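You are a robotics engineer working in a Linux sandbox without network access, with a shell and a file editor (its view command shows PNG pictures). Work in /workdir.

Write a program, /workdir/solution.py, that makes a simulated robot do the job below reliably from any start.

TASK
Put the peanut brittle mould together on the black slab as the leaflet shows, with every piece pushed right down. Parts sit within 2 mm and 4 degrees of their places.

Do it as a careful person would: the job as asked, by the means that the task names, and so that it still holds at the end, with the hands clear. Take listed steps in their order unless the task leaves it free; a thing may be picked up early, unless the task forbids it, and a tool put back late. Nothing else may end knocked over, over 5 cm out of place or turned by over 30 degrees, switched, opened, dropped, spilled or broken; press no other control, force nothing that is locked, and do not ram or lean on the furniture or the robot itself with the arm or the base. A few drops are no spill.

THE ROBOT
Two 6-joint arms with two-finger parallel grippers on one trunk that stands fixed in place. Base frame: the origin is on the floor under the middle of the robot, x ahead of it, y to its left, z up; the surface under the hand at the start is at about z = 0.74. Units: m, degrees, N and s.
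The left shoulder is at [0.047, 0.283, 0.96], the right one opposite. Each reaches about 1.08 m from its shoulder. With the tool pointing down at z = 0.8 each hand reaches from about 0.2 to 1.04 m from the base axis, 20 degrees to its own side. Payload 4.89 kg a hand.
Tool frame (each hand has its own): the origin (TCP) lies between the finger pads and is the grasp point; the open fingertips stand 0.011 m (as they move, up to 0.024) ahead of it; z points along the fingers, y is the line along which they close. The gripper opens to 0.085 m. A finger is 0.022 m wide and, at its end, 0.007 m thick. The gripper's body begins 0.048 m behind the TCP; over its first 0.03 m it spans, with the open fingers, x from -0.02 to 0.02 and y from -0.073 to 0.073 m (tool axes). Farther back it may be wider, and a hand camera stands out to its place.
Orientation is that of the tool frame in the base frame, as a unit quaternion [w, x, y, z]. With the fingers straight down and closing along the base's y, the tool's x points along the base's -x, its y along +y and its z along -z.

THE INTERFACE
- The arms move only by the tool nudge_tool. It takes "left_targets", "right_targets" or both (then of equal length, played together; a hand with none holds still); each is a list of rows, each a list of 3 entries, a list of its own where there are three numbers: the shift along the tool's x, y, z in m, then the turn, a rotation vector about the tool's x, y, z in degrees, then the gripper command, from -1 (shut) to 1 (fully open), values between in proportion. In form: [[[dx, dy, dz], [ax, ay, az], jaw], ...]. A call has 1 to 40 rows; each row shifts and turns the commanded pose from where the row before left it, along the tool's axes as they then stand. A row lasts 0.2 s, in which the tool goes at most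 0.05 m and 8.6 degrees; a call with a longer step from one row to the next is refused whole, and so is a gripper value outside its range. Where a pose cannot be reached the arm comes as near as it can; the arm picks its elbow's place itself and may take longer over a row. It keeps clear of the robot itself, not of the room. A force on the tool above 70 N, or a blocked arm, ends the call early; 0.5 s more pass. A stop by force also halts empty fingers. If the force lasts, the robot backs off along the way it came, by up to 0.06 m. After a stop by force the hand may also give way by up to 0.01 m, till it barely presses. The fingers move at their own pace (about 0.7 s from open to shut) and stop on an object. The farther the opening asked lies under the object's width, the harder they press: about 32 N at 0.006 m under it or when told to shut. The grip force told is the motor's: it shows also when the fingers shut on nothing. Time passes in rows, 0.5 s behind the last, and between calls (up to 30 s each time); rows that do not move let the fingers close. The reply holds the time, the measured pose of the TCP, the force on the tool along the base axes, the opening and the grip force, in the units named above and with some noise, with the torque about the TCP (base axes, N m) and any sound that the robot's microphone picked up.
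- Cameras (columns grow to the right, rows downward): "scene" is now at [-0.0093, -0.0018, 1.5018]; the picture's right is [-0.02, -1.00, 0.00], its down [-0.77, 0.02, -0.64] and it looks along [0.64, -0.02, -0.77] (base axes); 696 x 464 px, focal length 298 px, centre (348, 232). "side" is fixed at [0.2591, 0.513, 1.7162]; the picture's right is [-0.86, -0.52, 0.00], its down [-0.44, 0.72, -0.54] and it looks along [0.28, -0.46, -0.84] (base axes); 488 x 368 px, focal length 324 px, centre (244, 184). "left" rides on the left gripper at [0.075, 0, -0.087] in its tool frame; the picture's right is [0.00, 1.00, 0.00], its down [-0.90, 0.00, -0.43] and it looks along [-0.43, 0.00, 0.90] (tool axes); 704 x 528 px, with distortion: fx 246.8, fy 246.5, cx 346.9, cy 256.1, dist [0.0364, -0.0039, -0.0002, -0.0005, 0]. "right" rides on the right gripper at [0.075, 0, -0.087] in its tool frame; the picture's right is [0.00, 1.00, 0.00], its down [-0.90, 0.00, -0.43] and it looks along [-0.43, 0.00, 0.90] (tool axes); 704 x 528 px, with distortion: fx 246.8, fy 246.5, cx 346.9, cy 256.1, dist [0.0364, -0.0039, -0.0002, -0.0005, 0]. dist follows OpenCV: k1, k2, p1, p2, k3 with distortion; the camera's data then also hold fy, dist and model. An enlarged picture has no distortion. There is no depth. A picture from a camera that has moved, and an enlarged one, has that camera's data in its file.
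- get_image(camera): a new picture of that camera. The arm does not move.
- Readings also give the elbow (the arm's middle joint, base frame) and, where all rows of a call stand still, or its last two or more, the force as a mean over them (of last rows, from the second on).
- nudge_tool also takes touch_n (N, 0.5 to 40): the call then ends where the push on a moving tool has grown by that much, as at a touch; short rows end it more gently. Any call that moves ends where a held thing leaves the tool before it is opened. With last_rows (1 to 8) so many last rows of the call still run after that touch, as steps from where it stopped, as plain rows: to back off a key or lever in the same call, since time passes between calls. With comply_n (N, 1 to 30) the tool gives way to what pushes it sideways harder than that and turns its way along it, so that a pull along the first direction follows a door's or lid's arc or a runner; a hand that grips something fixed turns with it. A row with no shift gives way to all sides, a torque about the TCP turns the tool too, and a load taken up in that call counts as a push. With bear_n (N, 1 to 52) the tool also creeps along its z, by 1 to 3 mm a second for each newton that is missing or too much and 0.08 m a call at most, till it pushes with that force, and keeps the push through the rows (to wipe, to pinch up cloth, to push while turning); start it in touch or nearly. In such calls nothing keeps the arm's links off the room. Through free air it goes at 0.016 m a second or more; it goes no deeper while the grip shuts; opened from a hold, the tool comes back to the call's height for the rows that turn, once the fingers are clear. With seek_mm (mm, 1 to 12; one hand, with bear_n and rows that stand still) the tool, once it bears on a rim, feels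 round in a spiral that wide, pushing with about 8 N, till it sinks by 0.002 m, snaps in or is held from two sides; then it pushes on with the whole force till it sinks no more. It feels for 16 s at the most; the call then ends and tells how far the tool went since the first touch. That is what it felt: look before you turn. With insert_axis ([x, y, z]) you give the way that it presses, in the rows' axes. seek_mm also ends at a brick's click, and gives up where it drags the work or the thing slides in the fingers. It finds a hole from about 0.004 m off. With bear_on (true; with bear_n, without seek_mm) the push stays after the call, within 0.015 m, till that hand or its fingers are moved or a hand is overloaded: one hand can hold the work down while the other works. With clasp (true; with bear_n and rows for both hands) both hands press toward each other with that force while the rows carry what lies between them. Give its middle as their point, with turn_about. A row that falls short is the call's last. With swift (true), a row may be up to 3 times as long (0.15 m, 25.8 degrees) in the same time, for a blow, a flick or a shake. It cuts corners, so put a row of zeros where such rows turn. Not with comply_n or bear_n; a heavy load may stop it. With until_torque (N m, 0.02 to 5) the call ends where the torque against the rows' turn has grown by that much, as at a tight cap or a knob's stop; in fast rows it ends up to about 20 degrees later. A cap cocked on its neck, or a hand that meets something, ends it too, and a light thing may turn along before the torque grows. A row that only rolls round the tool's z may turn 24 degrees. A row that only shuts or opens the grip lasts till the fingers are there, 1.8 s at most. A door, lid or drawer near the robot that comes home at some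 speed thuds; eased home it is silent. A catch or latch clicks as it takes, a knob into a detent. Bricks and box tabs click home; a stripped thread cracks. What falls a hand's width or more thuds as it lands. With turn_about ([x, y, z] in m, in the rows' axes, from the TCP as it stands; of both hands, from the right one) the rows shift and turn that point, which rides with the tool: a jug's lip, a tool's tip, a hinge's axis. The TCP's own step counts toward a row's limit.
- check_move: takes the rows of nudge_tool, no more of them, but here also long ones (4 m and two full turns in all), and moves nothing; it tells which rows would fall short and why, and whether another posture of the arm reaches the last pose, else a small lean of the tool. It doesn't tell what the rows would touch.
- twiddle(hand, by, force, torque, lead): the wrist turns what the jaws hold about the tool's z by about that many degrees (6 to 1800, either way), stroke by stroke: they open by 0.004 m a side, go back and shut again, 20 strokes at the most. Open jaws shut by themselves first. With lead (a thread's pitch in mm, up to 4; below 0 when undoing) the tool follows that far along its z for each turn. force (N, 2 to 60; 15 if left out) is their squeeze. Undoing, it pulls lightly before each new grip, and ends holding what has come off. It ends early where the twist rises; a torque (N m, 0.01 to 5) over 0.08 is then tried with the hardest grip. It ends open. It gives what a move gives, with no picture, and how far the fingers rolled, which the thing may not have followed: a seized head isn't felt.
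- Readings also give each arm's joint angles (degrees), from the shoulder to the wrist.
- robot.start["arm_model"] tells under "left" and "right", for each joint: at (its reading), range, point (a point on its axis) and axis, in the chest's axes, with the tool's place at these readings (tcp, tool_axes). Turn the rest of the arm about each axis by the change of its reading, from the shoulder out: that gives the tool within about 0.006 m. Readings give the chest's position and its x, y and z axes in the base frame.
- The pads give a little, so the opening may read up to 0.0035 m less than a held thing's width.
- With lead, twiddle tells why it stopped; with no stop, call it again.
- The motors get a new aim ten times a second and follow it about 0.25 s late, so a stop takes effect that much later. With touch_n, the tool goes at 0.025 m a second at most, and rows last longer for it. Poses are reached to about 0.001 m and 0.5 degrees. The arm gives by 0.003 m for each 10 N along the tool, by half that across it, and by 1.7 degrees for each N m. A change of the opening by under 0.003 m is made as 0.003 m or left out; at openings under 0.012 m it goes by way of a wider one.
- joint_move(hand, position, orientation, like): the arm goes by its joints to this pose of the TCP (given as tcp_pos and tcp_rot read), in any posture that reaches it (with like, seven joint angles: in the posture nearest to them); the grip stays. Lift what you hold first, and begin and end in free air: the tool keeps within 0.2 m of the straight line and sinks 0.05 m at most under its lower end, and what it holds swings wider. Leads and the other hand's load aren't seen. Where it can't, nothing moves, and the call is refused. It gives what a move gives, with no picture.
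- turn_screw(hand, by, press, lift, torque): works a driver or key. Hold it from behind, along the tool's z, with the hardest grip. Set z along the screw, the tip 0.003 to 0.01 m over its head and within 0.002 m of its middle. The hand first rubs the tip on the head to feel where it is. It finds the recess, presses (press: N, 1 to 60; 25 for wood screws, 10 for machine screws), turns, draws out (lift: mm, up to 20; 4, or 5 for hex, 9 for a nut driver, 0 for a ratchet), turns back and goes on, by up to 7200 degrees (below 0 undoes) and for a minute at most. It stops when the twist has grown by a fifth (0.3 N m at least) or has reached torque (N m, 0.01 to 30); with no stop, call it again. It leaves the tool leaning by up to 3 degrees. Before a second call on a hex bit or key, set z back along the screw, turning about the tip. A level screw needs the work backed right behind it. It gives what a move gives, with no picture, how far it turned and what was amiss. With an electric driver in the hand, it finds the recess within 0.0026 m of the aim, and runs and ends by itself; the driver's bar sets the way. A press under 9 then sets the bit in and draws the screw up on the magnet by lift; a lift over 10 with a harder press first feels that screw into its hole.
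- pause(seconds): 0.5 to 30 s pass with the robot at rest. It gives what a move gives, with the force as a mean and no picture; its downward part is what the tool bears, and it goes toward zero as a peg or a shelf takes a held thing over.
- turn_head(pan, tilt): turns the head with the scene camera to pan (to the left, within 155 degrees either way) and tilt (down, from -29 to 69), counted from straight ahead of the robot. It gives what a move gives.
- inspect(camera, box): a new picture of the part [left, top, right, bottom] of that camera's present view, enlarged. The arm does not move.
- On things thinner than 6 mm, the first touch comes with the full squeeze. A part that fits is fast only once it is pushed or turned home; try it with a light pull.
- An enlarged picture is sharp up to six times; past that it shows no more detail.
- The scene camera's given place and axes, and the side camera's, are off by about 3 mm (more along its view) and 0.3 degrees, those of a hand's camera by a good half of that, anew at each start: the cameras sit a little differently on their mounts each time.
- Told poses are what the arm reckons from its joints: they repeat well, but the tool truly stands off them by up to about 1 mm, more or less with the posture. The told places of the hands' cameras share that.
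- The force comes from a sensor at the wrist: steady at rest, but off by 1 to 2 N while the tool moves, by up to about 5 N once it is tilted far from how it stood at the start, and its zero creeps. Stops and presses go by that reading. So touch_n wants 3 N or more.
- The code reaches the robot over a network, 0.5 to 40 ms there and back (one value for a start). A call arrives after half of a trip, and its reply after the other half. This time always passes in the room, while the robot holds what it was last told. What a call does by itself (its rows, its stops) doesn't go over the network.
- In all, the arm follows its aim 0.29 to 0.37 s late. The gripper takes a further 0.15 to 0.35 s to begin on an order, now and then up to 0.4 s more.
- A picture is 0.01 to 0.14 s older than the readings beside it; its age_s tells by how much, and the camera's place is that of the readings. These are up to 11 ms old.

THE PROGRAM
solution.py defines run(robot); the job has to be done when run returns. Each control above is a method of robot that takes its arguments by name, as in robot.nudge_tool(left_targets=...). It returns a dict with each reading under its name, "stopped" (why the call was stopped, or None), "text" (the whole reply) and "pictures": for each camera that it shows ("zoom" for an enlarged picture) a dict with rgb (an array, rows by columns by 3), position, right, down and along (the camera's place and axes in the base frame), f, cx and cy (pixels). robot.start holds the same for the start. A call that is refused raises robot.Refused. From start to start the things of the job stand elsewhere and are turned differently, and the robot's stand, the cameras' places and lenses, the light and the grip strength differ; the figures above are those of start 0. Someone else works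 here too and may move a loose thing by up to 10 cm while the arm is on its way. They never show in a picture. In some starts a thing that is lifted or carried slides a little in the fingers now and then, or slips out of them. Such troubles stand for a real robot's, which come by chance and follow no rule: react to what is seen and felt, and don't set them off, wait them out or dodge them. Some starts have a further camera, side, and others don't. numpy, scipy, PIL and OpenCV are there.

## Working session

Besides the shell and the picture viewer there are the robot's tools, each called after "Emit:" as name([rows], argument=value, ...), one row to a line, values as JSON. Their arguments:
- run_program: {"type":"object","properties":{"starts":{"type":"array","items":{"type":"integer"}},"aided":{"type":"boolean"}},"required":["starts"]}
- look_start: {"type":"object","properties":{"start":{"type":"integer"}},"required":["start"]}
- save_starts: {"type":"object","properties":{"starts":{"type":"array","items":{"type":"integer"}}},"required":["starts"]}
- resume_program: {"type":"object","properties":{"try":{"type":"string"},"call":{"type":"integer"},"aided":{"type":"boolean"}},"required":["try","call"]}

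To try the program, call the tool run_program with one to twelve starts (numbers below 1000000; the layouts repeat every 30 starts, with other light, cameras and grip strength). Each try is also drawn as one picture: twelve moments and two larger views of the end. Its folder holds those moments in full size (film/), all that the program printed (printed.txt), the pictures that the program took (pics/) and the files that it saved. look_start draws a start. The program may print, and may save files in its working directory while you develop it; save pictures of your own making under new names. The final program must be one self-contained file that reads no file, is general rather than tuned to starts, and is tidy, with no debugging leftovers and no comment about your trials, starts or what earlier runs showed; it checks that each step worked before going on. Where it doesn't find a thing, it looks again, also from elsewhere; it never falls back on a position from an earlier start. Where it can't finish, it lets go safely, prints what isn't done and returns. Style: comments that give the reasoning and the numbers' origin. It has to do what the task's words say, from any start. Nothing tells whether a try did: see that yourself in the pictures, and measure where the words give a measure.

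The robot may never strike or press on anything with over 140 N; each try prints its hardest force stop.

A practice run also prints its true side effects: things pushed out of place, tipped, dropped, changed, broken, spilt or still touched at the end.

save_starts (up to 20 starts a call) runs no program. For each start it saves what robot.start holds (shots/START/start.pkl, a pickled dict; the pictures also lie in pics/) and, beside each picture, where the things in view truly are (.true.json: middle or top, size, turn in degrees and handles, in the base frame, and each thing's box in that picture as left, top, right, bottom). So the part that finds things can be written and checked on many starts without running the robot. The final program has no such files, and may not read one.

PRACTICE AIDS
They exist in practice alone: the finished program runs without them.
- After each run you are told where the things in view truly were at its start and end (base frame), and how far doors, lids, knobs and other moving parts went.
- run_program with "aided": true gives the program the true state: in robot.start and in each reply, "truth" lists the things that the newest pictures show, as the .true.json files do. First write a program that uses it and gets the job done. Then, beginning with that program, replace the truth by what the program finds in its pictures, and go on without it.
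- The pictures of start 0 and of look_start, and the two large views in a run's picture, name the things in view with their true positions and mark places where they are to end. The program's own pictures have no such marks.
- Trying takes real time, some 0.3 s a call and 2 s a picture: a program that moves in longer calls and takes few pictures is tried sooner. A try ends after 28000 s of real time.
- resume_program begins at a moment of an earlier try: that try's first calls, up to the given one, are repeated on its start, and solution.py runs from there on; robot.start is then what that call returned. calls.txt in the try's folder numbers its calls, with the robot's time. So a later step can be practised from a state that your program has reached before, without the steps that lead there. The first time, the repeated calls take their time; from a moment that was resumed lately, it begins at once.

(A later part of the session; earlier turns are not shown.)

```bash
cd /workdir; cat dev/src/f_job.py; cat dev/hook.py dev/sum.sh dev/en.sh dev/x_err.py dev/x_go.py dev/build.py
```

```text
# ------------------------------------------------------------------------------------ the table

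HIGH = TABLE_Z + 0.33      # a TCP at this height passes over the leaflet, which is 0.265 tall
CARRY_Z = TABLE_Z + 0.065  # a carried piece's lowest point: 19 mm over the mould, and a short fall


class Seat:
    """A piece's place on the slab.

    `bearer` is the kind of piece whose notches take its two ends.  Each of the `gates` is a height
    over the seat where it has to pass something, and an offset (along, across) that misses it; in mm.
    """

    def __init__(self, shape, x, y, yaw, bearer, *gates):
        self.shape, self.bearer, self.gates = shape, bearer, np.array(gates) * MM
        self.T = pose((x, y, SLAB.half[2] + HEIGHT / 2), turn(Z * yaw))


# The leaflet's order.  A rail's grooves are on its +y side, so these yaws turn them inward.
# A long divider first takes the walls into its own notches, and half way down enters theirs.
SEATS = ([Seat(RAIL, 0, side * PIN_Y, yaw, None, (20, 7, 0)) for side, yaw in ((1, 180), (-1, 0))]
         + [Seat(WALL, x, 0, 90, RAIL, (28, 0, 6)) for x in (-WALL_X, WALL_X)]
         + [Seat(LONG, 0, y, 0, WALL, (28, 6, 0), (14, 0, 7)) for y in (LONG_Y, -LONG_Y)]
         + [Seat(SHORT, x, 0, 90, RAIL, (28, 0, 6)) for x in SHORT_XS])


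def twins(shape):
    """The turns after which a piece looks the same."""
    return np.eye(4), pose(R=turn((Y if shape is RAIL else Z) * 180))


def patch(centre, half):
    """The corners of a level rectangle, to frame a picture."""
    return centre + CORNERS[::2] * (*half, 0)


class Workplace:
    """What is known to be on the table, how to move among it and how to look at it."""

    def __init__(self, robot):
        self.robot, self.readings = robot, dict(robot.start)
        self.left, self.right = self.hands = [Hand(robot, side, self.readings) for side in ("left", "right")]
        self.room, self.leaflet = [TABLE], []
        self.slab, self.boards, self.loose, self.seated = None, {}, [], {}
        self.surveys = 0

    def other(self, hand):
        return self.right if hand is self.left else self.left

    def hand_for(self, point):
        """The hand on that side of the slab, unless it is full."""
        hand = self.left if point[1] > self.slab.centre[1] else self.right
        return self.other(hand) if hand.held else hand

    def inmost_first(self):
        """The hands in the order in which they can go back to their own sides."""
        return sorted(self.hands, key=lambda hand: (hand.pose[1, 3] - self.slab.centre[1]) * hand.outward)

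    def bodies(self, but=None):
        return [body for body in (self.slab, *self.boards.values(), *self.loose, *self.seated.values())
                if body is not but]

    def obstacles(self, but=None):
        return (self.room + self.leaflet + placed(self.slab.T, PINS)
                + [part for body in self.bodies(but) for part in body.boxes()])

    def missing(self, shape):
        at_hand = [*self.loose, *self.seated.values(), *(hand.held for hand in self.hands if hand.held)]
        return sum(seat.shape is shape for seat in SEATS) - sum(body.shape is shape for body in at_hand)

    # ------------------------------------------------------------------------------------ moving

    def route(self, hand, goal):
        """The first of some ever higher and wider ways to the goal that touches nothing."""
        start, moving, other = hand.pose, hand.boxes(), self.other(hand)
        fixed = self.obstacles() + placed(other.pose, other.boxes())
        room = min(0.01, *(clearance(placed(T, moving), fixed) - MM for T in (start, goal)))
        ways = [[goal]]
        for z in (TABLE_Z + 0.12, TABLE_Z + 0.2, HIGH):
            up, over = (shifted(T, Z * max(z - T[2, 3], 0)) for T in (start, goal))
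            ways += [[up, goal], [over, goal], [up, over, goal],
                     [up, shifted(up, -0.07 * X), shifted(over, -0.07 * X), over, goal]]
        for goals in ways:
            way = hand.plan(goals, 0.03 if hand.held else 0.045)
            if way and all(clearance(placed(T, moving), fixed, 0.011) > room for T in way[0]):
                return way[0]
        return None

    def travel(self, hand, *goals, rest=0):
        """Go to the first of these poses that can be reached; the arm needs two rows to come to rest."""
        for goal in goals:
            way = hand.plan([goal]) and self.route(hand, goal)
            if way:
                stopped = hand.play(way, rest)
                if stopped or gap_between(hand.pose, goal)[0] > 0.01:
                    raise Trouble(f"the {hand.side} arm did not get there: {stopped}")
                return
        raise Trouble(f"no way for the {hand.side} arm to {goals[0][:3, 3].round(2)}")

    def park(self, hand):
        """Out of the other hand's way; a piece is kept low, in case it falls."""
        place = np.array([0.42, self.slab.centre[1] + (0.36 if hand is self.left else -0.5),
                          TABLE_Z + 0.12 if hand.held else HIGH])
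        if np.linalg.norm(hand.pose[:3, 3] - place) > 0.05:
            self.travel(hand, *(pose(place - hand.outward * less * Y, DOWN) for less in (0, 0.04)))

    def reaches(self, hand, seat):
        """Whether the hand gets to a seat, with room to spare for lining up."""
        place = apply(self.slab.T, seat.T[:3, 3]) + (0.02, -0.045 * hand.outward, 0.08)
        return bool(hand.plan([pose(place, DOWN)], 0.08))

    # ----------------------------------------------------------------------------------- looking

    def view(self, hand, eye, target, half):
        """Look at a patch of the table from `eye`, or from nearer the arm's home if need be."""
        hand.opening = FULL_GAP
        home = unit(np.array([0.5, 0.2 * hand.outward, HIGH + 0.1]) - eye)
        self.travel(hand, *(hand.aimed(eye + home * by, target) for by in np.arange(0, 0.25, 0.03)), rest=2)
        return hand.look(patch(target, half), self.leaflet)

    def spot_slab(self):
        """Roughly, with the head's camera; with the head turned if the first picture won't do."""
        picture = self.readings["pictures"].get("scene")
        grippers = [(T, half + 0.008) for hand in self.hands for T, half in placed(hand.pose, gripper_boxes(hand.gap))]
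        for pan in (0, 20, -20, None):
            self.slab = picture and find_plate(View(picture, hidden_by=grippers), SLAB, blackness, (0.65, 0), (0.35, 0.5))
            if self.slab:
                return
            if pan is None:
                raise Trouble("the slab is nowhere to be seen")
            self.robot.turn_head(pan=pan, tilt=50)
            picture = self.robot.get_image(camera="scene")["pictures"]["scene"]

    def follow_slab(self, guesses, views, reach):
        """Measure the slab from the guess that suits the views best; what is on it has gone along."""
        def measured(guess):
            slab = Body(SLAB, guess)
            mould = [Body(body.shape, guess @ inverse(self.slab.T) @ body.T) for body in self.seated.values()]
            fit([(slab, ON_TABLE)], views, [*self.boards.values(), *self.loose, *mould], reach)
            for body in mould:
                body.T = slab.T @ inverse(guess) @ body.T
            return sum(sum(support(body, views, mould)) for body in [slab, *mould]), slab, mould

        _, self.slab, mould = max(map(measured, guesses), key=lambda result: result[0])
        for body, moved in zip(self.seated.values(), mould):
            body.T = moved.T

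    def find_slab(self, hand):
        """From a wide view above it, which also shows the camera's colour cast: the slab is grey."""
        self.park(self.other(hand))
        hand.opening = FULL_GAP
        self.travel(hand, pose((*self.slab.centre[:2] + (-0.03, 0.06 * hand.outward), HIGH), DOWN), rest=2)
        view = hand.look(hidden_by=self.leaflet)
        found = find_plate(view, SLAB, blackness, self.slab.centre[:2], (0.3, 0.3)) or self.slab
        # An end wall cuts 40 mm off the black patch, so its middle may be off by that much.
        self.follow_slab([self.slab.T] + [found.T @ pose(by * X) for by in (0, -0.02, 0.02, -0.04, 0.04)], [view], 15 * MM)
        log('slab', show(self.slab), np.round(support(self.slab, [view], self.bodies()), 2))
        if min(support(self.slab, [view], self.bodies())) < 0.25:
            raise Trouble("the slab is not to be seen", self.slab.centre)
        if not self.seated:
            colours, valid, _ = view.overhead(TABLE_Z + 2 * SLAB.half[2], self.slab.centre[:2], (0.06, 0.06), 2 * MM)
            grey = np.median(colours[valid], axis=0) * hand.cast
            hand.cast = grey / grey.mean()
        return view

    def find_room(self, view):
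        """The leaflet behind the slab and the wall left of the table; unseen, they count as close."""
        hand, (x, y, _) = self.left, self.slab.centre
        front = free_table(view, self.slab.centre + 0.125 * X, 0, 0.2, 0.1) or x + 0.15
        self.leaflet = [box((front + 0.1, y, TABLE_Z + 0.135), (0.105, 0.27, 0.135))]
        self.travel(hand, pose((x - 0.08, y + 0.28, HIGH), DOWN), rest=2)
        edge = free_table(hand.look(), self.slab.centre + (-0.1, 0.47, 0), 1, 0.4, 0.15) or y + 0.55
        self.room = [TABLE, box((0.6, edge + 0.11, 1), (2, 0.1, 1))]
        hand.y_limit = edge - 0.045  # the wrist's housings are that thick
        log('room', round(front - x, 3), round(edge - y, 3))

    def survey(self, place, half=(0.19, 0.21)):
        """Bring up to date what lies loose in a patch of the table.  Returns the views."""
        centre, hand = np.array([*place[:2], TABLE_Z + 0.02]), self.hand_for(place)
        self.park(self.other(hand))
        # From a triangle, as any straight edge lies well across two of its sides; a new one each time.
        self.surveys += 1
        views = [self.view(hand, centre + 1.8 * half[1] * (turn(Z * angle) @ (0.26, 0, 1) - 0.1 * X), centre, half)
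                 for angle in 47 * self.surveys + np.array([0, 120, 240])]
        keep('survey', views, self)

        def in_patch(body):
            return np.all(np.abs(body.centre - centre)[:2] < np.array(half) - 0.04)

        for shape in (RAIL_BOARD, DIVIDER_BOARD):
            board = self.boards.get(shape)
            if board is None or (in_patch(board) and min(support(board, views, self.bodies())) < 0.4):
                board = find_plate(views[0], shape, yellowness, centre[:2], (0.3, 0.3))
                if board:
                    fit([(board, ON_TABLE)], views, reach=12 * MM)
                    log('board', show(board), np.round(support(board, views), 2))
                    if min(support(board, views)) > 0.42:
                        self.boards[shape] = board
        for piece in [piece for piece in self.loose if in_patch(piece)]:
            fit([(piece, SURVEYED)], views, self.bodies())
            piece.merit = merit(piece, views, self.bodies())
            if piece.merit < LIKELY:
                log('   gone', show(piece), round(piece.merit, 1))
                self.loose.remove(piece)
        for piece in find_pieces(views, [shape for shape in OFF_MIDDLE if self.missing(shape) > 0], self.bodies()):
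            log('   found', show(piece), round(piece.merit, 1))
            self.loose.append(piece)
        for piece in sorted(self.loose, key=lambda piece: piece.merit):
            if self.missing(piece.shape) < 0:
                self.loose.remove(piece)
        return views

    def search(self, shape, near):
        """Survey one patch after the other for missing pieces; not for long while others are at hand."""
        places = [self.slab.centre + (dx, dy, 0) for dx, dy in
                  ((0.02, 0.36), (0, 0), (0.02, -0.36), (-0.18, 0.18), (-0.18, -0.18), (0, -0.6))]
        for count, place in enumerate([near, *sorted(places, key=lambda place: np.linalg.norm(place - near))]):
            if not self.missing(shape) or (count > 1 and any(piece.shape is shape for piece in self.loose)):
                return
            self.survey(place)

    # ------------------------------------------------------------------------ checking the mould

    def misfit(self, piece, seat):
        """How far a piece's corners are off their places in the seat, sideways and upward."""
        ideal = CORNERS * piece.shape.half
        offs = [apply(inverse(self.slab.T @ seat.T) @ piece.T @ twin, ideal) - ideal for twin in twins(piece.shape)]
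        off = min(offs, key=np.linalg.norm)
        return np.abs(off[:, :2]).max(), off[:, 2].max()

    def shows(self, body, views):
        """Whether the views have its edges, as far as nothing hides them."""
        return (edge_responses(body, views, self.bodies())[0] - 0.25).sum() >= 0

    def check_mould(self, views):
        """Measure the mould anew; returns the seats that look empty or whose pieces are off."""
        keep('mould', views, self)
        self.follow_slab([self.slab.T], views, 6 * MM)
        for seat, body in self.seated.items():
            body.T = self.slab.T @ seat.T
        fit([(self.slab, UNMOVED)] + [(body, SEATED) for body in self.seated.values()], views, self.bodies(),
            3 * MM, [(view, ARM_ERROR) for view in views])
        log('mould', np.round(support(self.slab, views, self.bodies()), 2), *['%s(%.1f %.1f|%.2f)' % (b.shape.name[0], *np.array(self.misfit(b, s)) / MM, support(b, views, self.bodies())[0]) for s, b in self.seated.items()])
        return [seat for seat, body in self.seated.items()
                if not self.shows(body, views) or self.misfit(body, seat)[0] > 2.8 * MM]


# ---- development hook: records every reply, logs to a file
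import pickle as _pk, time as _tm, builtins as _bi, traceback as _tb
_run=run
def log(*a,end='\n'):
    with open('log.txt','a') as f: _bi.print('[%d]'%NCALL,*a,file=f,end=end)
def show(b):
    R=b.T[:3,:3]
    return '%-13s %s yaw %7.2f pitch %5.2f roll %6.2f'%(b.shape.name,(b.centre*1000).round(1),heading(R[:,0]),np.degrees(np.arcsin(R[2,0])),np.degrees(np.arctan2(R[2,1],R[2,2])))
_K=[]
def state(job):
    d=lambda b:(b.shape.name,b.T.copy())
    return dict(slab=d(job.slab),boards=[d(b) for b in job.boards.values()],leaflet=job.leaflet,loose=[d(b) for b in job.loose],seated={SEATS.index(k):d(b) for k,b in job.seated.items()},room=job.room,
        hands={h.side:dict(correction=h.correction,y_limit=h.y_limit,opening=h.opening,held=h.held and d(h.held),grip=h.grip,pose=h.pose) for h in job.hands})
def keep(tag,views,job):
    _K.append(dict(tag=tag,call=NCALL,views=[(v._n,v.T.copy(),v._hid,v._cast) for v in views],state=state(job)))
_vi=View.__init__
def _vinit(s,picture,correction=np.eye(4),hidden_by=(),cast=1.0):
    _vi(s,picture,correction,hidden_by,cast); s._n=NCALL; s._hid=list(hidden_by); s._cast=cast
View.__init__=_vinit
class _Rec:
    def __init__(s,r): s._r=r; s.start=r.start; s.Refused=r.Refused; s.calls=[('start',{},s._strip(r.start))]; s.t=0
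    def _strip(s,d):
        d=dict(d); d['pictures']={k:{a:b for a,b in v.items() if a!='rgb'} for k,v in d.get('pictures',{}).items()}; return d
    def __getattr__(s,n):
        def f(**k):
            snapshot(); r=getattr(s._r,n)(**k); s.calls.append((n,k,s._strip(r))); s.t=r.get('time_s',s.t)
            global NCALL; NCALL=len(s.calls)-1
            if r.get('stopped') and 'as much as was asked' not in r['stopped']: log('      STOP t',s.t,r['stopped'][:110])
            return r
        return f
NCALL=0
def run(robot):
    rec=_Rec(robot); t=_tm.time(); c=_tm.process_time()
    try: _run(rec)
    except Exception: log(_tb.format_exc()); raise
    finally:
        _pk.dump(rec.calls,open('calls.pkl','wb')); _pk.dump(_K,open('keep.pkl','wb')); _pk.dump(_SNAP,open('snap.pkl','wb')); log('real',round(_tm.time()-t),'cpu',round(_tm.process_time()-c),'sim',rec.t)

# ---- snapshots of the job, one before each call, for resuming
import io as _io
_NAMED=lambda:{**{('shape',s.name):s for s in (RAIL,WALL,LONG,SHORT,SLAB,RAIL_BOARD,DIVIDER_BOARD)},**{('seat',i):s for i,s in enumerate(SEATS)}}
_JOB=[];_SNAP={}
_wi=Workplace.__init__
def _winit(s,robot): _wi(s,robot); _JOB[:]=[s]
Workplace.__init__=_winit
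def snapshot():
    if not _JOB: return
    j=_JOB[0]; ids={id(v):k for k,v in _NAMED().items()}
    class P(_pk.Pickler):
        def persistent_id(s,o):
            if id(o) in ids: return ids[id(o)]
            if o is j.robot: return ('robot',)
            if isinstance(o,type) and o.__name__ in('Body','Hand','Chain','Job','Workplace'): return ('class',o.__name__)
            if isinstance(o,np.ndarray) and o.ndim==3 and o.dtype==np.uint8: return ('rgb',o.shape)
    f=_io.BytesIO(); P(f).dump(j); _SNAP[NCALL]=f.getvalue()
def restore(data,robot):
    named=_NAMED()
    class U(_pk.Unpickler):
        def persistent_load(s,k): return robot if k[0]=='robot' else globals()[k[1]] if k[0]=='class' else np.zeros(k[1],np.uint8) if k[0]=='rgb' else named[k]
    j=U(_io.BytesIO(data)).load(); _JOB[:]=[j]; return j

# ---- truth after each look at the mould (aided runs)
_cm=Workplace.check_mould
def _check(s,views):
    out=_cm(s,views); T=s.robot.calls[-1][2].get('truth')
    slab=[t for t in T or [] if t['name']=='stone slab']
    if slab:
        F=inverse(pose(slab[0]['centre'],s.slab.T[:3,:3])); txt=[]
        for t in T:
            p=apply(F,t['centre'])
            if t['name'].split()[-1] in('rail','wall','divider') and abs(p[0])<.17 and abs(p[1])<.12:
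                seat=min((k for k in SEATS if k.shape.name in t['name']),key=lambda k:np.linalg.norm(k.T[:2,3]-p[:2]))
                d=(p[:2]-seat.T[:2,3])/MM
                txt.append((SEATS.index(seat),'%s%d(%.0f %.0f %.0f t%s)'%(seat.shape.name[0],SEATS.index(seat),*d,t['centre'][2]*1000-772,t['tilt'])))
        log('   TRUE',slab[0]['centre'][:2],*[x for _,x in sorted(txt)])
    return out
Workplace.check_mould=_check

# ---- true height of the held piece and of the neighbours that are off (aided runs)
def true_held(job,hand):
    T=job.robot.calls[-1][2].get('truth')
    if not T or not hand.held: return ''
    F=inverse(job.slab.T); t=min((t for t in T if t['name'].endswith(hand.held.shape.name)),key=lambda t:np.linalg.norm(np.array(t['centre'])-hand.pose[:3,3]),default=None)
    if t is None: return ''
    z=lambda t:[round(z*1000)-758 for z in t['foot_top_z']]
    return 'true %s %s'%(z(t),''.join('%s%d:%d '%(o['name'][0],o['tilt']%180,z(o)[1]) for o in T if o is not t and o['name'].split()[-1] in('rail','wall') and np.abs(apply(F,o['centre'])[:2]).max()<.12 and (z(o)[1]>29 or (o['name'][0]=='g' and 1<o['tilt']%180<179))))
#!/bin/bash
# sum.sh NNN : troubles and the last truth of each start of a run
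cd /workdir; for d in runs/$1*; do echo "== $d $(grep -h real $d/log.txt | cut -d' ' -f2-) enters: $(awk '/landed/{if(n)printf "%d ",n;n=0}/ enter /{n++}END{print n}' $d/log.txt)"; grep -E "TROUB|Trace|Error" $d/log.txt | cut -c1-130 | head -${2:-12}; grep TRUE $d/log.txt | tail -1 | cut -d' ' -f5-; done
#!/bin/bash
# en.sh RUN CALL ERR [COUNT]
cd /workdir; python3 dev/embed.py $1 $2; echo "ERR=$3; COUNT=${4:-1}" >> dev/x_state.py; python3 dev/build.py x_state.py x_err.py x_one.py >/dev/null

# ---- test only: wrong line-ups, and the truth while entering
_lu=Job.line_up
_rng=np.random.default_rng(5)
def _wrong(s,hand,seat):
    down=_lu(s,hand,seat)
    if not hasattr(_wrong,'rng'): _wrong.rng=np.random.default_rng(int(s.slab.centre[0]*1e4))
    ex,ey,ea=globals().get('ERR') or _wrong.rng.uniform(-1,1,3)*(4,1.3,0.6 if seat.shape.half[0]<0.1 else 0.35)*(_wrong.rng.random()<0.5)
    log('   ERR %.1f %.1f %.2f'%(ex,ey,ea)); return down@pose((ex*MM,ey*MM,0),turn(Z*ea))
Job.line_up=_wrong

def run(robot):
    job=restore(STATE,robot); job.readings.update(robot.start)
    trouble=job.assemble(); job.withdraw(); print(trouble)
"""build.py [extra.py]: development build; build.py final: strips the log/keep lines and the hook"""
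import glob,sys,re
src=''.join(open(f).read() for f in sorted(glob.glob('/workdir/dev/src/*.py')))
if sys.argv[1:]==['final']:
    src=''.join(l for l in src.splitlines(True) if not re.match(r'\s*(log|keep)\(',l))
else:
    src+=''.join(open('/workdir/dev/'+f).read() for f in sys.argv[1:])+open('/workdir/dev/hook.py').read()
compile(src,'solution.py','exec'); open('/workdir/solution.py','w').write(src); print(len(src.splitlines()),'lines')
```

```bash
cd /workdir; cp -r dev/src dev/src_bak_ctx8; for s in 2; do echo == $s; grep -vE "found|gone|measure|board|choose|shut|hold |pressed" runs/039_start$s/log.txt | cut -c1-170 | sed -n 1,90p; done
```

```text
== 2
[1] camera left [-1.2  2.9 -0.4] [0.89 0.84]
[2] camera right [ 1.8  1.8 -2.6] [0.89 0.89]
[5] slab slab          [610.5 119.9 749. ] yaw  -90.70 pitch -0.00 roll   0.00 [0.91 0.48]
[7] room 0.217 0.61
[10] slab slab          [609.4 119.9 749. ] yaw  -90.69 pitch  0.00 roll  -0.00 [0.86 0.77]
[33]    line up: arm [-0.87  0.12 -0.83] [-0.01  0.01  0.02] met 0.93
[33]       in hand [-0.74  0.39  0.77] [-0.   -0.08 -0.08] [0.83 0.75]
[33]    ERR -3.5 -0.5 -0.09
[35]    landed [  6.3  -0.1 -20.1] [-0.07 -0.43  0.15] true [18, 47] 
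[39]    enter [ 0.1  0.4 -1.4] [-0.8  1.8 -7.8] 0.4 true [20, 48] 
[40]    enter [-0.2 -0.7 -1.3] [ 2.  -1.1 -6.6] -0.1 true [20, 48] 
[41]    enter [3.1 0.3 2.3] [ 2.3 -1.5 -0.6] 0.3 true [16, 45] 
[42]    pushed to [-0.1  0.1 -1.2] [-0.3, -2.2, 9.4] true [0, 28] 
[46]       STOP t 107.9 stopped in row 37 (left hand): the force on the tool passed its limit at 70 N (the readings are from after the
[50] mould [0.91 0.88] r(0.6 0.1|0.73)
[50]    TRUE [0.609, 0.121] r0(0 -0 0 t0)
[60]    line up: arm [-0.42 -1.37 -0.12] [-0.06  0.02 -0.03] met 0.87
[60]       in hand [ 0.31  0.29 -0.87] [-0.   -0.03 -0.01] [0.79 0.56]
[60]    ERR -0.0 -0.0 0.00
[62]    landed [  7.3   0.6 -20.3] [-0.18 -0.09  0.1 ] true [20, 48] 
[66]    enter [ 0.2 -0.3  2. ] [-0.3  0.2 -0.2] 0.1 true [17, 47] 
[67]    pushed to [ 0.1 -0.5  0.4] [-1.6, 0.8, 8.6] true [0, 28] 
[75] mould [0.89 0.85] r(0.4 0.1|0.74) r(0.9 0.0|0.80)
[75]    TRUE [0.609, 0.121] r0(0 -0 0 t0) r1(1 -0 0 t0)
[86]    line up: arm [-0.11 -0.1  -0.01] [-0.06 -0.06  0.06] met 0.75
[86]       in hand [-3.56 -0.23  0.29] [ 0.   -0.17  0.09] [0.7  0.43]
[86]    ERR -1.0 -0.9 0.15
[89] TROUBLE the end wall finds nothing to stand on
[94]    set down [0.  0.  2.1]
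[95] TROUBLE a end wall slipped out of the fingers
[112] hand over right [0. 1. 0.] 0.046 yaws 180 0
[126]    line up: arm [-0.87  0.07  0.28] [-0.03 -0.24  0.1 ] met 0.73
[126]       in hand [-4.62  0.29  1.01] [-0.   -0.03 -0.01] [0.72 0.51]
[126]    ERR -0.2 -0.8 0.31
[128]    landed [ -0.6   6.1 -26.1] [-0.15 -0.43  0.1 ] true [26, 56] 
[132]    enter [-0.4 -0.5  0.2] [-0.8  0.1 -3.7] 2.0 true [25, 56] 
[133]    enter [-2.7 -1.   0.6] [ 1.3 -1.2 -4.4] -5.0 true [24, 56] 
[134]    enter [-0.7 -0.6  0.6] [-3.  -0.9 -2.5] -1.4 true [24, 56] 
[135]    enter [ 0.4 -0.9  0.9] [-3.   0.1 -2.5] 0.5 true [24, 56] 
[136]    enter [-0.5 -1.   1. ] [ 2.8  0.6 -4.3] -4.1 true [24, 56] 
[137]    enter [ 1.1 -0.8  1.4] [-2.5  0.4 -2.4] 3.1 true [23, 56] 
[138]    enter [-0.1 -0.9  1.6] [ 2.6  0.9 -4. ] -6.6 true [23, 56] 
[139]    enter [ 1.2 -0.2  1.6] [-2.6  0.2 -2.5] 3.1 true [22, 56] 
[140]    enter [ 0.1 -0.1  1.8] [ 2.5 -0.7 -1.1] -2.1 true [22, 56] 
[141]    enter [ 1.1 -0.6  1.8] [-0.   0.1 -2.7] -2.6 true [22, 56] 
[142] TROUBLE the end wall does not go in
[148] TROUBLE the table does not feel free where it looked so
[153]    set down [0.  0.  1.9]
[156]    line up: arm [-1.48 -1.27 -0.33] [-0.05  0.06 -0.04] met 0.05
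[156]       in hand [-1.01 -0.5   0.92] [0.   0.02 0.  ] [0.57 0.39]
[156] TROUBLE the end wall or its seat does not show as it should
[161]    set down [-0.  -0.   0.2]
[165] slab slab          [564.2 173.8 749. ] yaw -100.81 pitch  0.00 roll   0.00 [0.36 0.68]
[172] mould [0.28 0.64] r(3.0 0.0|0.07) r(1.4 0.0|0.15)
[172]    TRUE [0.599, 0.168] r0(0 0 0 t0)
[197] TROUBLE the table does not feel free where it looked so
[205]    set down [-0.   0.   4.8]
[209]    set down [0.  0.  0.1]
[214] real 677 cpu 30 sim 497.8
```

```bash
cd /workdir; for s in 4 5; do echo == $s; grep -E "in hand|ERR|landed| enter |pushed" runs/039_start$s/log.txt | cut -c1-130 ; done
```

```text
== 4
[33]       in hand [-1.14 -0.2   0.17] [-0.   -0.08  0.07] [0.82 0.64]
[33]    ERR 0.0 0.0 -0.00
[35]    landed [  6.    0.3 -21.3] [ 0.03 -0.17  0.07] true [20, 48] 
[39]    enter [0.2 0.2 2.1] [ 0.  -0.2 -0.3] -0.0 true [17, 47] 
[40]    pushed to [-0.2  0.1  0.4] [-3.6, 1.9, 8.6] true [0, 28] 
[69]       in hand [-0.83  0.79  0.17] [-0.   -0.01  0.13] [0.76 0.52]
[69]    ERR -0.9 -0.3 -0.08
[71]    landed [  7.3  -0.2 -19.1] [-0.01  0.02 -0.2 ] true [20, 48] 
[75]    enter [-0.3 -0.8  1.7] [-0.7  0.8 -0.4] 0.9 true [18, 46] 
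[76]    pushed to [0.9 0.2 0.3] [-1.8, 2.0, 8.1] true [0, 28] 
[94]       in hand [-0.6   0.17  0.9 ] [-0.   -0.   -0.02] [0.76 0.54]
[94]    ERR -2.3 0.5 -0.06
[96]    landed [ -0.5   6.2 -28.1] [-0.36 -0.35  0.12] true [28, 56] 
[100]    enter [-0.5  0.7  0.8] [ 1.7 -1.2 -6. ] -5.3 true [27, 56] 
[101]    enter [ 2.2 -0.4  3. ] [ 0.7 -0.7 -1.3] -1.6 true [25, 54] 
[102]    enter [ 4.1 -0.4  3.2] [-0.2 -1.3 -0.8] 0.4 true [25, 53] 
[103]    pushed to [-1.4 -0.4 -2. ] [-0.1, -2.6, 11.4] true [2, 30] g176:30 
[161]       in hand [0.22 0.1  0.06] [-0.    0.18 -0.04] [0.76 0.62]
[161]    ERR -0.0 -0.0 -0.00
[163]    landed [ -0.9   6.2 -27.6] [ 0.14 -0.53  0.07] true [28, 56] 
[167]    enter [ 0.2 -0.2  2.6] [ 0.1  0.8 -0.9] -1.4 true [25, 54] 
[168]    enter [ 1.7 -0.1  2.6] [-0.8  0.2 -1.2] -1.7 true [25, 54] 
[169]    enter [ 2.6 -1.1  1.5] [-3.1 -1.3 -2.5] 1.1 true [26, 55] 
[170]    enter [ 1.7 -1.   2.5] [1.  1.5 0.2] -1.6 true [25, 54] 
[171]    pushed to [-1.   0.3  0.1] [-1.8, 0.7, 8.3] true [0, 28] g3:29 e1:30 
[246]       in hand [0.81 0.13 0.22] [-0.   -0.01  0.02] [0.79 0.25]
[246]    ERR -0.0 0.0 -0.00
[248]    landed [  6.1   6.6 -30. ] [ 0.16 -0.1  -0.05] true [28, 56] 
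[252]    enter [0.3 0.4 2.3] [ 1.   0.1 -1.4] 0.8 true [25, 54] 
[256]    enter [-0.3 -1.1  1.6] [ 0.7 -0.5 -1.4] 1.5 true [12, 41] 
[257]    enter [-0.5 -1.2  1.9] [ 3.8 -0.3 -0.3] 0.1 true [11, 41] 
[258]    pushed to [-0.6 -0.5  0.3] [-7.7, -3.0, 9.6] true [0, 28] 
[280]       in hand [ 0.81  0.25 -1.5 ] [-0.    0.1  -0.03] [0.8  0.36]
[280]    ERR 2.2 1.2 -0.21
[282]    landed [  4.9   7.5 -28.4] [ 0.04 -0.12  0.24] true [28, 56] 
[286]    enter [-0.7  0.5  2.4] [-1.9  0.1 -1.6] 0.1 true [25, 54] 
[290]    enter [0.2 0.3 2.2] [ 0.5  0.8 -1.5] 0.3 true [12, 40] 
[291]    pushed to [-0.1 -0.3  0.1] [1.6, 1.0, 7.7] true [0, 28] 
[310]       in hand [-0.09  0.47  0.25] [-0.    0.01 -0.14] [0.74 0.64]
[310]    ERR 0.0 0.0 0.00
[312]    landed [ -0.6   6.1 -28.4] [0.23 0.13 0.37] true [28, 56] 
[316]    enter [-0.2  0.1  2.7] [-0.1 -0.2 -0.5] 0.2 true [25, 54] 
[317]    pushed to [ 0.2  0.5 -1. ] [-0.7, 2.1, 8.4] true [1, 29] 
[339]       in hand [-0.26 -0.11  0.34] [-0.    0.04 -0.1 ] [0.78 0.66]
[339]    ERR 0.5 1.0 -0.10
[341]    landed [  0.1   5.6 -28.8] [ 0.02 -0.12  0.13] true [28, 56] 
[345]    enter [ 0.6 -0.3  2.6] [-0.  -1.6 -1.5] -1.0 true [25, 54] 
[346]    enter [ 1.7 -1.4  1.9] [-3.7 -1.  -3. ] 3.2 true [26, 55] 
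[347]    enter [-0.1 -1.1  3. ] [ 0.5 -0.9 -0.5] 0.3 true [24, 54] 
[348]    pushed to [ 0.5 -0.8  0.1] [-5.9, -1.6, 9.6] true [0, 29] g4:29 
[366]       in hand [-0.02  0.11 -0.05] [-0.    0.05 -0.18] [0.68 0.71]
[366]    ERR -0.0 0.0 -0.00
[368]    landed [ -1.1   6.3 -27.8] [ 0.   -0.19  0.45] true [28, 56] g4:29 
[372]    enter [ 0.  -0.3  2.3] [0.  0.1 0. ] -1.3 true [26, 54] g4:29 
[373]    pushed to [ 0.  -0.   0.1] [-1.9, 1.5, 7.3] true [0, 28] g4:29 
[391]       in hand [-0.11  0.12  0.29] [-0.    0.01 -0.12] [0.76 0.6 ]
[391]    ERR -0.0 0.0 -0.00
[393]    landed [ -0.7   6.  -28.7] [ 0.15 -0.06  0.28] true [28, 56] g4:29 
[397]    enter [0.7 0.1 2.7] [-0.1 -0.4 -0.4] -0.5 true [25, 54] g4:29 
[398]    pushed to [-0.4  0.1 -0.1] [-1.8, 1.1, 6.6] true [0, 29] g4:29 
[416]       in hand [-0.43 -0.02  0.31] [-0.    0.03 -0.08] [0.74 0.68]
[416]    ERR -2.6 1.0 -0.60
[418]    landed [ -0.4   6.  -28.9] [ 0.19 -0.17 -0.03] true [28, 57] g4:29 
[422]    enter [-0.1  0.1  0.8] [ 0.4 -0.2 -3.1] -5.1 true [26, 57] g4:29 
[423]    enter [ 2.  -0.2  1.8] [ 0.1 -0.7  0.5] -0.5 true [26, 55] g4:29 
[424]    pushed to [-1.  -0.8 -7.6] [-5.2, -3.2, 25.9] true [7, 54] g3:29 e1:30 e1:30 
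== 5
[33]       in hand [-0.73  0.19  0.01] [-0.   -0.09 -0.01] [0.79 0.65]
[33]    ERR -0.0 -0.0 0.00
[35]    landed [  6.3  -0.3 -20.2] [ 0.23 -0.15  0.03] true [20, 48] 
[39]    enter [0.4 0.3 2.5] [ 0.3  0.3 -0.1] -0.4 true [17, 46] 
[40]    pushed to [-0.1 -0.4  0.1] [-1.1, -0.2, 7.1] true [0, 28] 
[58]       in hand [-0.43  1.15 -0.14] [-0.    0.02 -0.2 ] [0.72 0.54]
[58]    ERR 0.0 0.0 -0.00
[60]    landed [  7.3  -0.4 -19.3] [0.07 0.04 0.11] true [20, 48] 
[64]    enter [-0.4 -0.2  2.5] [-0.3  0.  -0.1] -0.4 true [17, 46] 
[65]    pushed to [-0.8 -0.5  0.3] [-3.6, -1.5, 8.2] true [0, 28] 
[84]       in hand [-0.55 -0.19  1.51] [0.   0.08 0.05] [0.75 0.51]
[84]    ERR 2.9 0.2 -0.35
[86]    landed [ -0.3   5.5 -28.2] [ 0.19 -0.34 -0.17] true [28, 56] 
[90]    enter [ 0.1 -0.2  0.8] [ 0.2 -0.6 -2.7] 2.6 true [27, 56] 
[91]    enter [-2.  -0.2  2.3] [ 0.3 -0.5 -0.1] -1.1 true [26, 54] 
[92]    pushed to [-0.9 -0.4  0.2] [-2.4, -1.0, 6.0] true [0, 29] 
[134]       in hand [0.49 0.04 0.92] [-0.    0.09  0.  ] [0.76 0.55]
[134]    ERR -0.0 -0.0 0.00
[136]    landed [ -0.4   6.4 -27.8] [-0.19 -0.21  0.23] true [28, 57] g2:29 
[140]    enter [0.3 0.4 2.6] [ 0.6 -0.2 -0.3] -0.7 true [25, 54] g2:29 
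[141]    pushed to [-0.1  0.3  0.6] [-1.8, -1.2, 10.4] true [0, 28] g2:29 g2:29 
[218]       in hand [ 0.02 -0.21  1.59] [ 0.   -0.09 -0.07] [0.76 0.28]
[218]    ERR -1.0 -1.3 -0.19
[220]    landed [  5.1   7.2 -30.4] [ 0.11 -0.22  0.12] true [28, 56] 
[224]    enter [ 0.  -0.4  1.6] [ 1.2 -0.1 -1. ] -0.2 true [26, 54] 
[228]    enter [-0.6  0.2  1.7] [ 0.2 -1.8 -1.7] 0.6 true [12, 40] 
[229]    pushed to [ 0.7 -0.4  0.2] [-1.9, -2.3, 8.0] true [0, 28] 
[247]       in hand [-0.56 -0.05 -0.75] [ 0.    0.05 -0.08] [0.77 0.3 ]
[247]    ERR -0.0 0.0 0.00
[249]    landed [  6.8   6.7 -28.6] [-0.4  -0.15 -0.03] true [28, 56] 
[253]    enter [-0.1  0.2  2.5] [ 0.4 -0.2 -0.2] 0.4 true [25, 54] 
[257]    enter [ 0.  -1.4  0.3] [ 0.2 -6.  -3.1] -0.5 true [13, 42] 
[258]    enter [-0.1 -1.8  1.1] [ 0.3 -3.3 -1.6] 0.5 true [12, 41] 
[259]    pushed to [-0.2 -1.  -5.3] [-12.7, 0.9, 21.8] true [0, 40] 
[292]       in hand [-0.62 -0.04  0.44] [-0.    0.07 -0.12] [0.66 0.67]
[292]    ERR -2.0 0.3 -0.52
[294]    landed [  0.1   6.2 -29.2] [ 0.21 -0.22  0.1 ] true [28, 56] 
[298]    enter [ 0.5 -0.4  1.3] [ 1.3 -0.  -2.2] -1.5 true [26, 55] 
[299]    enter [ 3.1 -0.7  2.1] [-0.4 -0.  -0.2] 1.6 true [26, 54] 
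[300]    pushed to [-0.3 -0.  -0.3] [-2.0, -1.9, 9.9] true [0, 29] 
[318]       in hand [-0.43  0.1   0.15] [-0.   -0.02 -0.04] [0.82 0.59]
[318]    ERR 3.7 0.9 -0.57
[320]    landed [ -6.1   3.9 -40.9] [-0.15 -0.12  0.24] true [28, 57] 
[324]    enter [-0.7  1.   1.1] [-0.9 -0.2 -3.1] 0.1 true [26, 56] 
[325]    enter [-0.9  0.1  1.3] [-3.3 -0.9 -2.7] 2.1 true [26, 55] 
[326]    enter [-2.5 -0.2  2. ] [-0.2 -0.3  0.1] 0.0 true [25, 55] 
[327]    pushed to [ 0.1 -0.4 -0.2] [-4.4, -2.9, 11.6] true [0, 30] 
[349]       in hand [-1.18  0.06  0.53] [-0.    0.05 -0.07] [0.66 0.53]
[349]    ERR 3.3 1.1 -0.34
[351]    landed [ -0.1   6.1 -30.8] [ 0.15 -0.12 -0.06] true [28, 56] 
[355]    enter [ 0.4 -0.1  0.9] [-0.4 -0.6 -2.8] 2.8 true [27, 56] 
[356]    enter [-1.7 -0.1  1.8] [ 0.1 -2.2 -1.2] -0.3 true [26, 55] 
[357]    pushed to [-0.7 -0.8  0.4] [-0.2, -5.5, 9.2] true [0, 28] 
[384]       in hand [0.04 0.28 0.44] [-0.    0.02 -0.11] [0.65 0.6 ]
[384]    ERR 1.2 -0.4 0.12
[386]    landed [ -0.2   7.  -28.7] [-0.08  0.17 -0.05] true [28, 56] 
[390]    enter [0.1 0.3 2.5] [-0.1 -0.3 -0.3] 0.9 true [26, 54] 
[391]    pushed to [-0.8  0.1  0.1] [0.7, -0.6, 4.9] true [0, 28] 
[409]       in hand [ 0.38 -0.08  0.45] [-0.    0.   -0.14] [0.66 0.62]
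[409]    ERR -0.0 -0.0 0.00
[411]    landed [ -0.2   6.3 -29. ] [0.15 0.13 0.29] true [28, 56] 
[415]    enter [ 0.3 -0.1  2.2] [-0.3 -1.  -0.2] 0.7 true [26, 54] 
[416]    pushed to [-0.1 -0.3 -0.1] [-3.2, -1.6, 8.0] true [0, 28] 
```

```bash
cd /workdir; awk -F'[][]' '$2>=455' runs/039_start11/log.txt | cut -c1-190 | head -80; cat dev/tr.py; ls runs/039_start11 runs/039_start11/pics | head -30
```

```text
[458]    pressed 8 0.6 0.6
[461] mould [0.82 0.76] r(0.7 0.2|0.54) r(0.3 0.1|0.57) e(0.4 0.2|0.59) e(0.7 0.1|0.54) l(0.3 0.1|0.46) l(1.0 0.1|0.46) s(0.7 0.2|0.51) s(0.5 0.1|0.57) s(0.3 0.1|0.44)
[461]    TRUE [0.654, 0.099] r0(-0 -0 0 t0) r1(0 -0 1 t3) e2(1 -0 1 t1) e3(-0 0 0 t1) l4(-0 -0 0 t1) l5(0 -0 0 t1) s6(0 -0 1 t0) s7(0 1 0 t1) s8(0 1 0 t1)
[461] choose right short divider [ 625.3 -279.1  766.2] yaw -179.60 pitch -1.35 roll   2.54 cost 34.2 hold [ 0.  0. 19.] [ 0.  0. -1.] 0.019
[463]    measure [463] short divider [ 624.9 -279.2  767.2] yaw  179.94 pitch -1.35 roll   2.52 moved [0.3 0.1 1. ] [0.76 0.15 0.95]
[465]    measure [465] short divider [ 625.3 -278.5  767.3] yaw  179.96 pitch -1.33 roll   2.43 moved [-0.4 -0.6  0.1] [0.82 0.65 0.95]
[468]    shut 0.0027 [0.0001 0.     0.0183]
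[470]       STOP t 1052.7 stopped in row 7 (right hand): the held thing left the tool; the commanded pose is now the measured one
[470] TROUBLE a short divider slipped out of the fingers
[479]    found short divider [654.6 114.3 785.4] yaw   -0.20 pitch  0.17 roll  90.97 4.5
[479]    found short divider [ 634.8 -222.6  758.3] yaw   -0.12 pitch -0.03 roll  66.24 4.0
[479] choose left short divider [654.6 114.3 785.4] yaw   -0.20 pitch  0.17 roll  90.97 cost 7.4 hold [46. 25.  0.] [ 0. -1.  0.] 0.044
[482]    measure [482] short divider [654.2 115.4 789.6] yaw   -0.19 pitch -1.11 roll  90.94 moved [-0.4  4.2 -1.1] [0.53 0.61 0.81]
[484]    measure [484] short divider [654.2 115.5 788.1] yaw   -0.18 pitch -1.07 roll  90.93 moved [ 0.  -1.5 -0.1] [0.58 0.52 0.76]
[487]    shut 0.0372 [ 0.0458 -0.0007  0.0169]
[487] TROUBLE the fingers did not get the short divider
[492] slab slab          [654.5  98.7 748.2] yaw  -90.17 pitch  0.06 roll  -0.52 [0.85 0.68]
[498]    found short divider [654.4 115.2 786.9] yaw -179.83 pitch -0.47 roll -90.91 5.2
[498] mould [0.81 0.72] r(0.6 0.1|0.58) r(0.4 0.4|0.37) e(0.5 0.4|0.59) e(0.6 0.3|0.63) l(0.8 0.2|0.45) l(0.5 0.3|0.43) s(0.9 0.4|0.49) s(1.0 0.4|0.52) s(0.4 0.4|0.52)
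[498]    TRUE [0.654, 0.099] r0(-0 -0 0 t0) r1(0 -0 1 t3) e2(1 -0 1 t1) e3(-0 0 0 t1) l4(-0 -0 0 t1) l5(0 -0 0 t1) s6(0 -0 1 t0) s7(0 -0 0 t1) s8(0 1 0 t0)
[498] choose left short divider [654.4 115.2 786.9] yaw -179.83 pitch -0.47 roll -90.91 cost 7.4 hold [ 46. -25.   0.] [0. 1. 0.] 0.044
[501]    measure [501] short divider [654.1 115.4 787.9] yaw  179.94 pitch  0.24 roll -90.91 moved [ 0.3 -1.  -0.2] [0.46 0.37 0.75]
[503]    measure [503] short divider [652.3 117.4 787.3] yaw  179.89 pitch  0.29 roll -90.88 moved [ 1.9  0.6 -2. ] [0.42 0.32 0.69]
[506]    shut 0.0369 [-0.0457  0.0008  0.0165]
[506] TROUBLE the fingers did not get the short divider
[511] slab slab          [654.4  98.5 748. ] yaw  -90.13 pitch  0.08 roll  -0.39 [0.82 0.69]
[517]    found short divider [654.5 115.4 786.2] yaw  179.88 pitch -0.25 roll -90.70 5.1
[517] mould [0.78 0.76] r(0.6 0.3|0.58) r(0.5 0.1|0.46) e(0.3 0.3|0.59) e(0.7 0.2|0.55) l(1.2 0.2|0.40) l(0.9 0.1|0.52) s(0.6 0.3|0.46) s(0.5 0.3|0.46) s(1.4 0.3|0.46)
[517]    TRUE [0.654, 0.099] r0(-0 -0 0 t0) r1(0 -0 1 t3) e2(1 -0 1 t1) e3(-0 0 0 t1) l4(-0 -0 0 t1) l5(0 -0 0 t1) s6(0 -0 1 t0) s7(0 -0 0 t0) s8(0 1 0 t0)
[517] choose left short divider [654.5 115.4 786.2] yaw  179.88 pitch -0.25 roll -90.70 cost 7.5 hold [ 46. -25.   0.] [0. 1. 0.] 0.044
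[520]    measure [520] short divider [657.  115.8 789.6] yaw  179.99 pitch -1.30 roll -90.69 moved [-2.5 -3.4 -0.5] [0.44 0.5  0.83]
[522]    measure [522] short divider [657.4 116.6 796.4] yaw -179.95 pitch -0.86 roll -90.74 moved [-0.5 -6.8 -0.8] [0.47 0.46 0.77]
[525]    shut 0.0 [ 0.0466 -0.0004  0.0163]
[525] TROUBLE the fingers did not get the short divider
[530] slab slab          [654.3  98.4 747.8] yaw  -90.14 pitch  0.10 roll  -0.49 [0.83 0.69]
[536]    found short divider [654.4 149.8 786.2] yaw  179.65 pitch -0.91 roll -90.42 5.4
[536] mould [0.77 0.74] r(0.6 0.1|0.54) r(0.6 0.3|0.43) e(0.1 0.2|0.58) e(0.8 0.2|0.62) l(0.4 0.2|0.45) l(0.6 0.2|0.43) s(0.3 0.2|0.51) s(0.6 0.2|0.48) s(0.2 0.2|0.46)
[536]    TRUE [0.654, 0.099] r0(-0 -0 0 t0) r1(0 -0 1 t3) e2(1 -0 1 t1) e3(-0 0 0 t1) l4(-0 -0 0 t1) l5(0 -0 0 t1) s6(0 -0 1 t0) s7(0 -0 0 t0) s8(0 1 0 t0)
[536] choose left short divider [654.4 149.8 786.2] yaw  179.65 pitch -0.91 roll -90.42 cost 7.7 hold [ 46. -25.   0.] [0. 1. 0.] 0.044
[539]    measure [539] short divider [656.2 150.7 788.3] yaw  179.80 pitch  1.70 roll -90.41 moved [-1.8 -2.  -1. ] [0.44 0.25 0.76]
[541]    measure [541] short divider [654.1 150.6 786.3] yaw  179.81 pitch  1.87 roll -90.38 moved [2.1 2.  0.2] [0.25 0.33 0.75]
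[541] TROUBLE the short divider is not where it was
[546] slab slab          [654.4  98.5 747.7] yaw  -90.16 pitch  0.11 roll  -0.43 [0.86 0.72]
[552]    found short divider [654.2 115.4 787.2] yaw   -0.19 pitch -0.27 roll  91.07 4.9
[552]    found short divider [654.2 149.7 788.5] yaw  179.84 pitch  0.02 roll -101.74 4.2
[552]    found short divider [654.2  98.8 772.5] yaw  179.93 pitch  0.17 roll  -0.01 3.8
[552] mould [0.81 0.69] r(0.7 0.2|0.58) r(0.6 0.4|0.40) e(0.4 0.3|0.60) e(0.7 0.3|0.56) l(0.9 0.2|0.45) l(0.8 0.3|0.45) s(0.9 0.3|0.47) s(0.7 0.3|0.45) s(0.4 0.3|0.49)
[552]    TRUE [0.654, 0.099] r0(-0 -0 0 t0) r1(0 -0 1 t3) e2(1 -0 1 t1) e3(-0 0 0 t1) l4(-0 -0 0 t1) l5(0 -0 0 t1) s6(0 -0 1 t0) s7(0 -0 0 t0) s8(0 1 0 t0)
[552] choose left short divider [654.2 115.4 787.2] yaw   -0.19 pitch -0.27 roll  91.07 cost 7.4 hold [46. 25.  0.] [ 0. -1.  0.] 0.044
[555]    measure [555] short divider [654.2 115.1 790.9] yaw   -0.21 pitch -1.98 roll  91.02 moved [-0.   3.6  0.2] [0.51 0.48 0.81]
[557]    measure [557] short divider [654.2 115.1 788.4] yaw   -0.18 pitch -1.86 roll  91.02 moved [ 0.2 -2.5  0.1] [0.58 0.51 0.78]
[560]    shut 0.0372 [ 0.0466 -0.0012  0.0164]
[560] TROUBLE the fingers did not get the short divider
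[565] slab slab          [654.6  98.2 747.5] yaw  -90.18 pitch  0.13 roll  -0.35 [0.85 0.72]
[571]    found short divider [654.3 110.7 786.3] yaw  179.79 pitch -0.71 roll -90.07 5.4
[571]    found short divider [654.3  82.7 785.2] yaw  179.80 pitch -0.48 roll  89.96 5.0
[571]    found short divider [654.2 150.9 785.8] yaw  177.78 pitch -1.01 roll -90.31 3.7
[571]    found short divider [654.1  11.3 787.1] yaw  179.72 pitch  0.37 roll -79.86 3.4
[571] mould [0.78 0.78] r(0.5 0.2|0.58) r(0.1 0.2|0.45) e(0.3 0.2|0.59) e(0.4 0.2|0.55) l(0.5 0.2|0.45) l(0.3 0.2|0.49) s(0.2 0.2|0.49) s(0.7 0.2|0.45) s(0.1 0.2|0.81)
[571]    TRUE [0.654, 0.099] r0(-0 -0 0 t0) r1(0 -0 1 t3) e2(1 -0 1 t1) e3(-0 0 0 t1) l4(0 -0 0 t1) l5(0 -0 0 t1) s6(0 -0 1 t0) s7(0 -0 0 t0) s8(0 1 0 t0)
[571] choose left short divider [654.3 110.7 786.3] yaw  179.79 pitch -0.71 roll -90.07 cost 7.5 hold [-46. -25.   0.] [0. 1. 0.] 0.044
[574]    measure [574] short divider [653.6 116.4 787. ] yaw -179.44 pitch -0.01 roll -90.08 moved [ 0.7 -0.7 -5.6] [0.36 0.4  0.78]
[576]    measure [576] short divider [655.5 118.  787.4] yaw  179.91 pitch  0.17 roll -90.05 moved [-1.9 -0.4 -1.7] [0.56 0.31 0.81]
[579]    shut 0.0369 [-0.046  -0.0014  0.0164]
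[579] TROUBLE the fingers did not get the short divider
[582] real 2182 cpu 82 sim 1305.8
"""tr.py RUN a b : truth of the mould per call (aided runs)"""
import pickle,sys,numpy as np
c=pickle.load(open('/workdir/runs/%s/calls.pkl'%sys.argv[1],'rb')); last=None
slab=next(t for _,_,r in c for t in r.get('truth',[]) if t['name']=='stone slab'); s=np.array(slab['centre'])
for i in range(int(sys.argv[2]),min(int(sys.argv[3])+1,len(c))):
    n,k,r=c[i]; out=[]
    for t in r.get('truth',[]):
        d=np.array(t['centre'])-s
        if t['name'].split()[-1] in('rail','wall','divider') and abs(d[0])<.12 and abs(d[1])<.17:
            out.append('%s(%d,%d) t%d %d-%d|'%(t['name'][0],round(d[0]*1e3),round(d[1]*1e3),t['tilt'],*[round(z*1e3)-758 for z in t['foot_top_z']]))
    out=' '.join(sorted(out))
    if out!=last: print(i,n,r.get('time_s'),out)
    last=out
runs/039_start11:
calls.pkl
calls.txt
film
film.png
keep.pkl
log.txt
pics
printed.txt
snap.pkl
solution.py

runs/039_start11/pics:
000_left.json
000_left.png
000_right.json
000_right.png
000_scene.json
000_scene.png
000_side.json
000_side.png
001_zoom.json
001_zoom.png
002_zoom.json
002_zoom.png
006_zoom.json
006_zoom.png
008_zoom.json
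008_zoom.png
012_zoom.json
```

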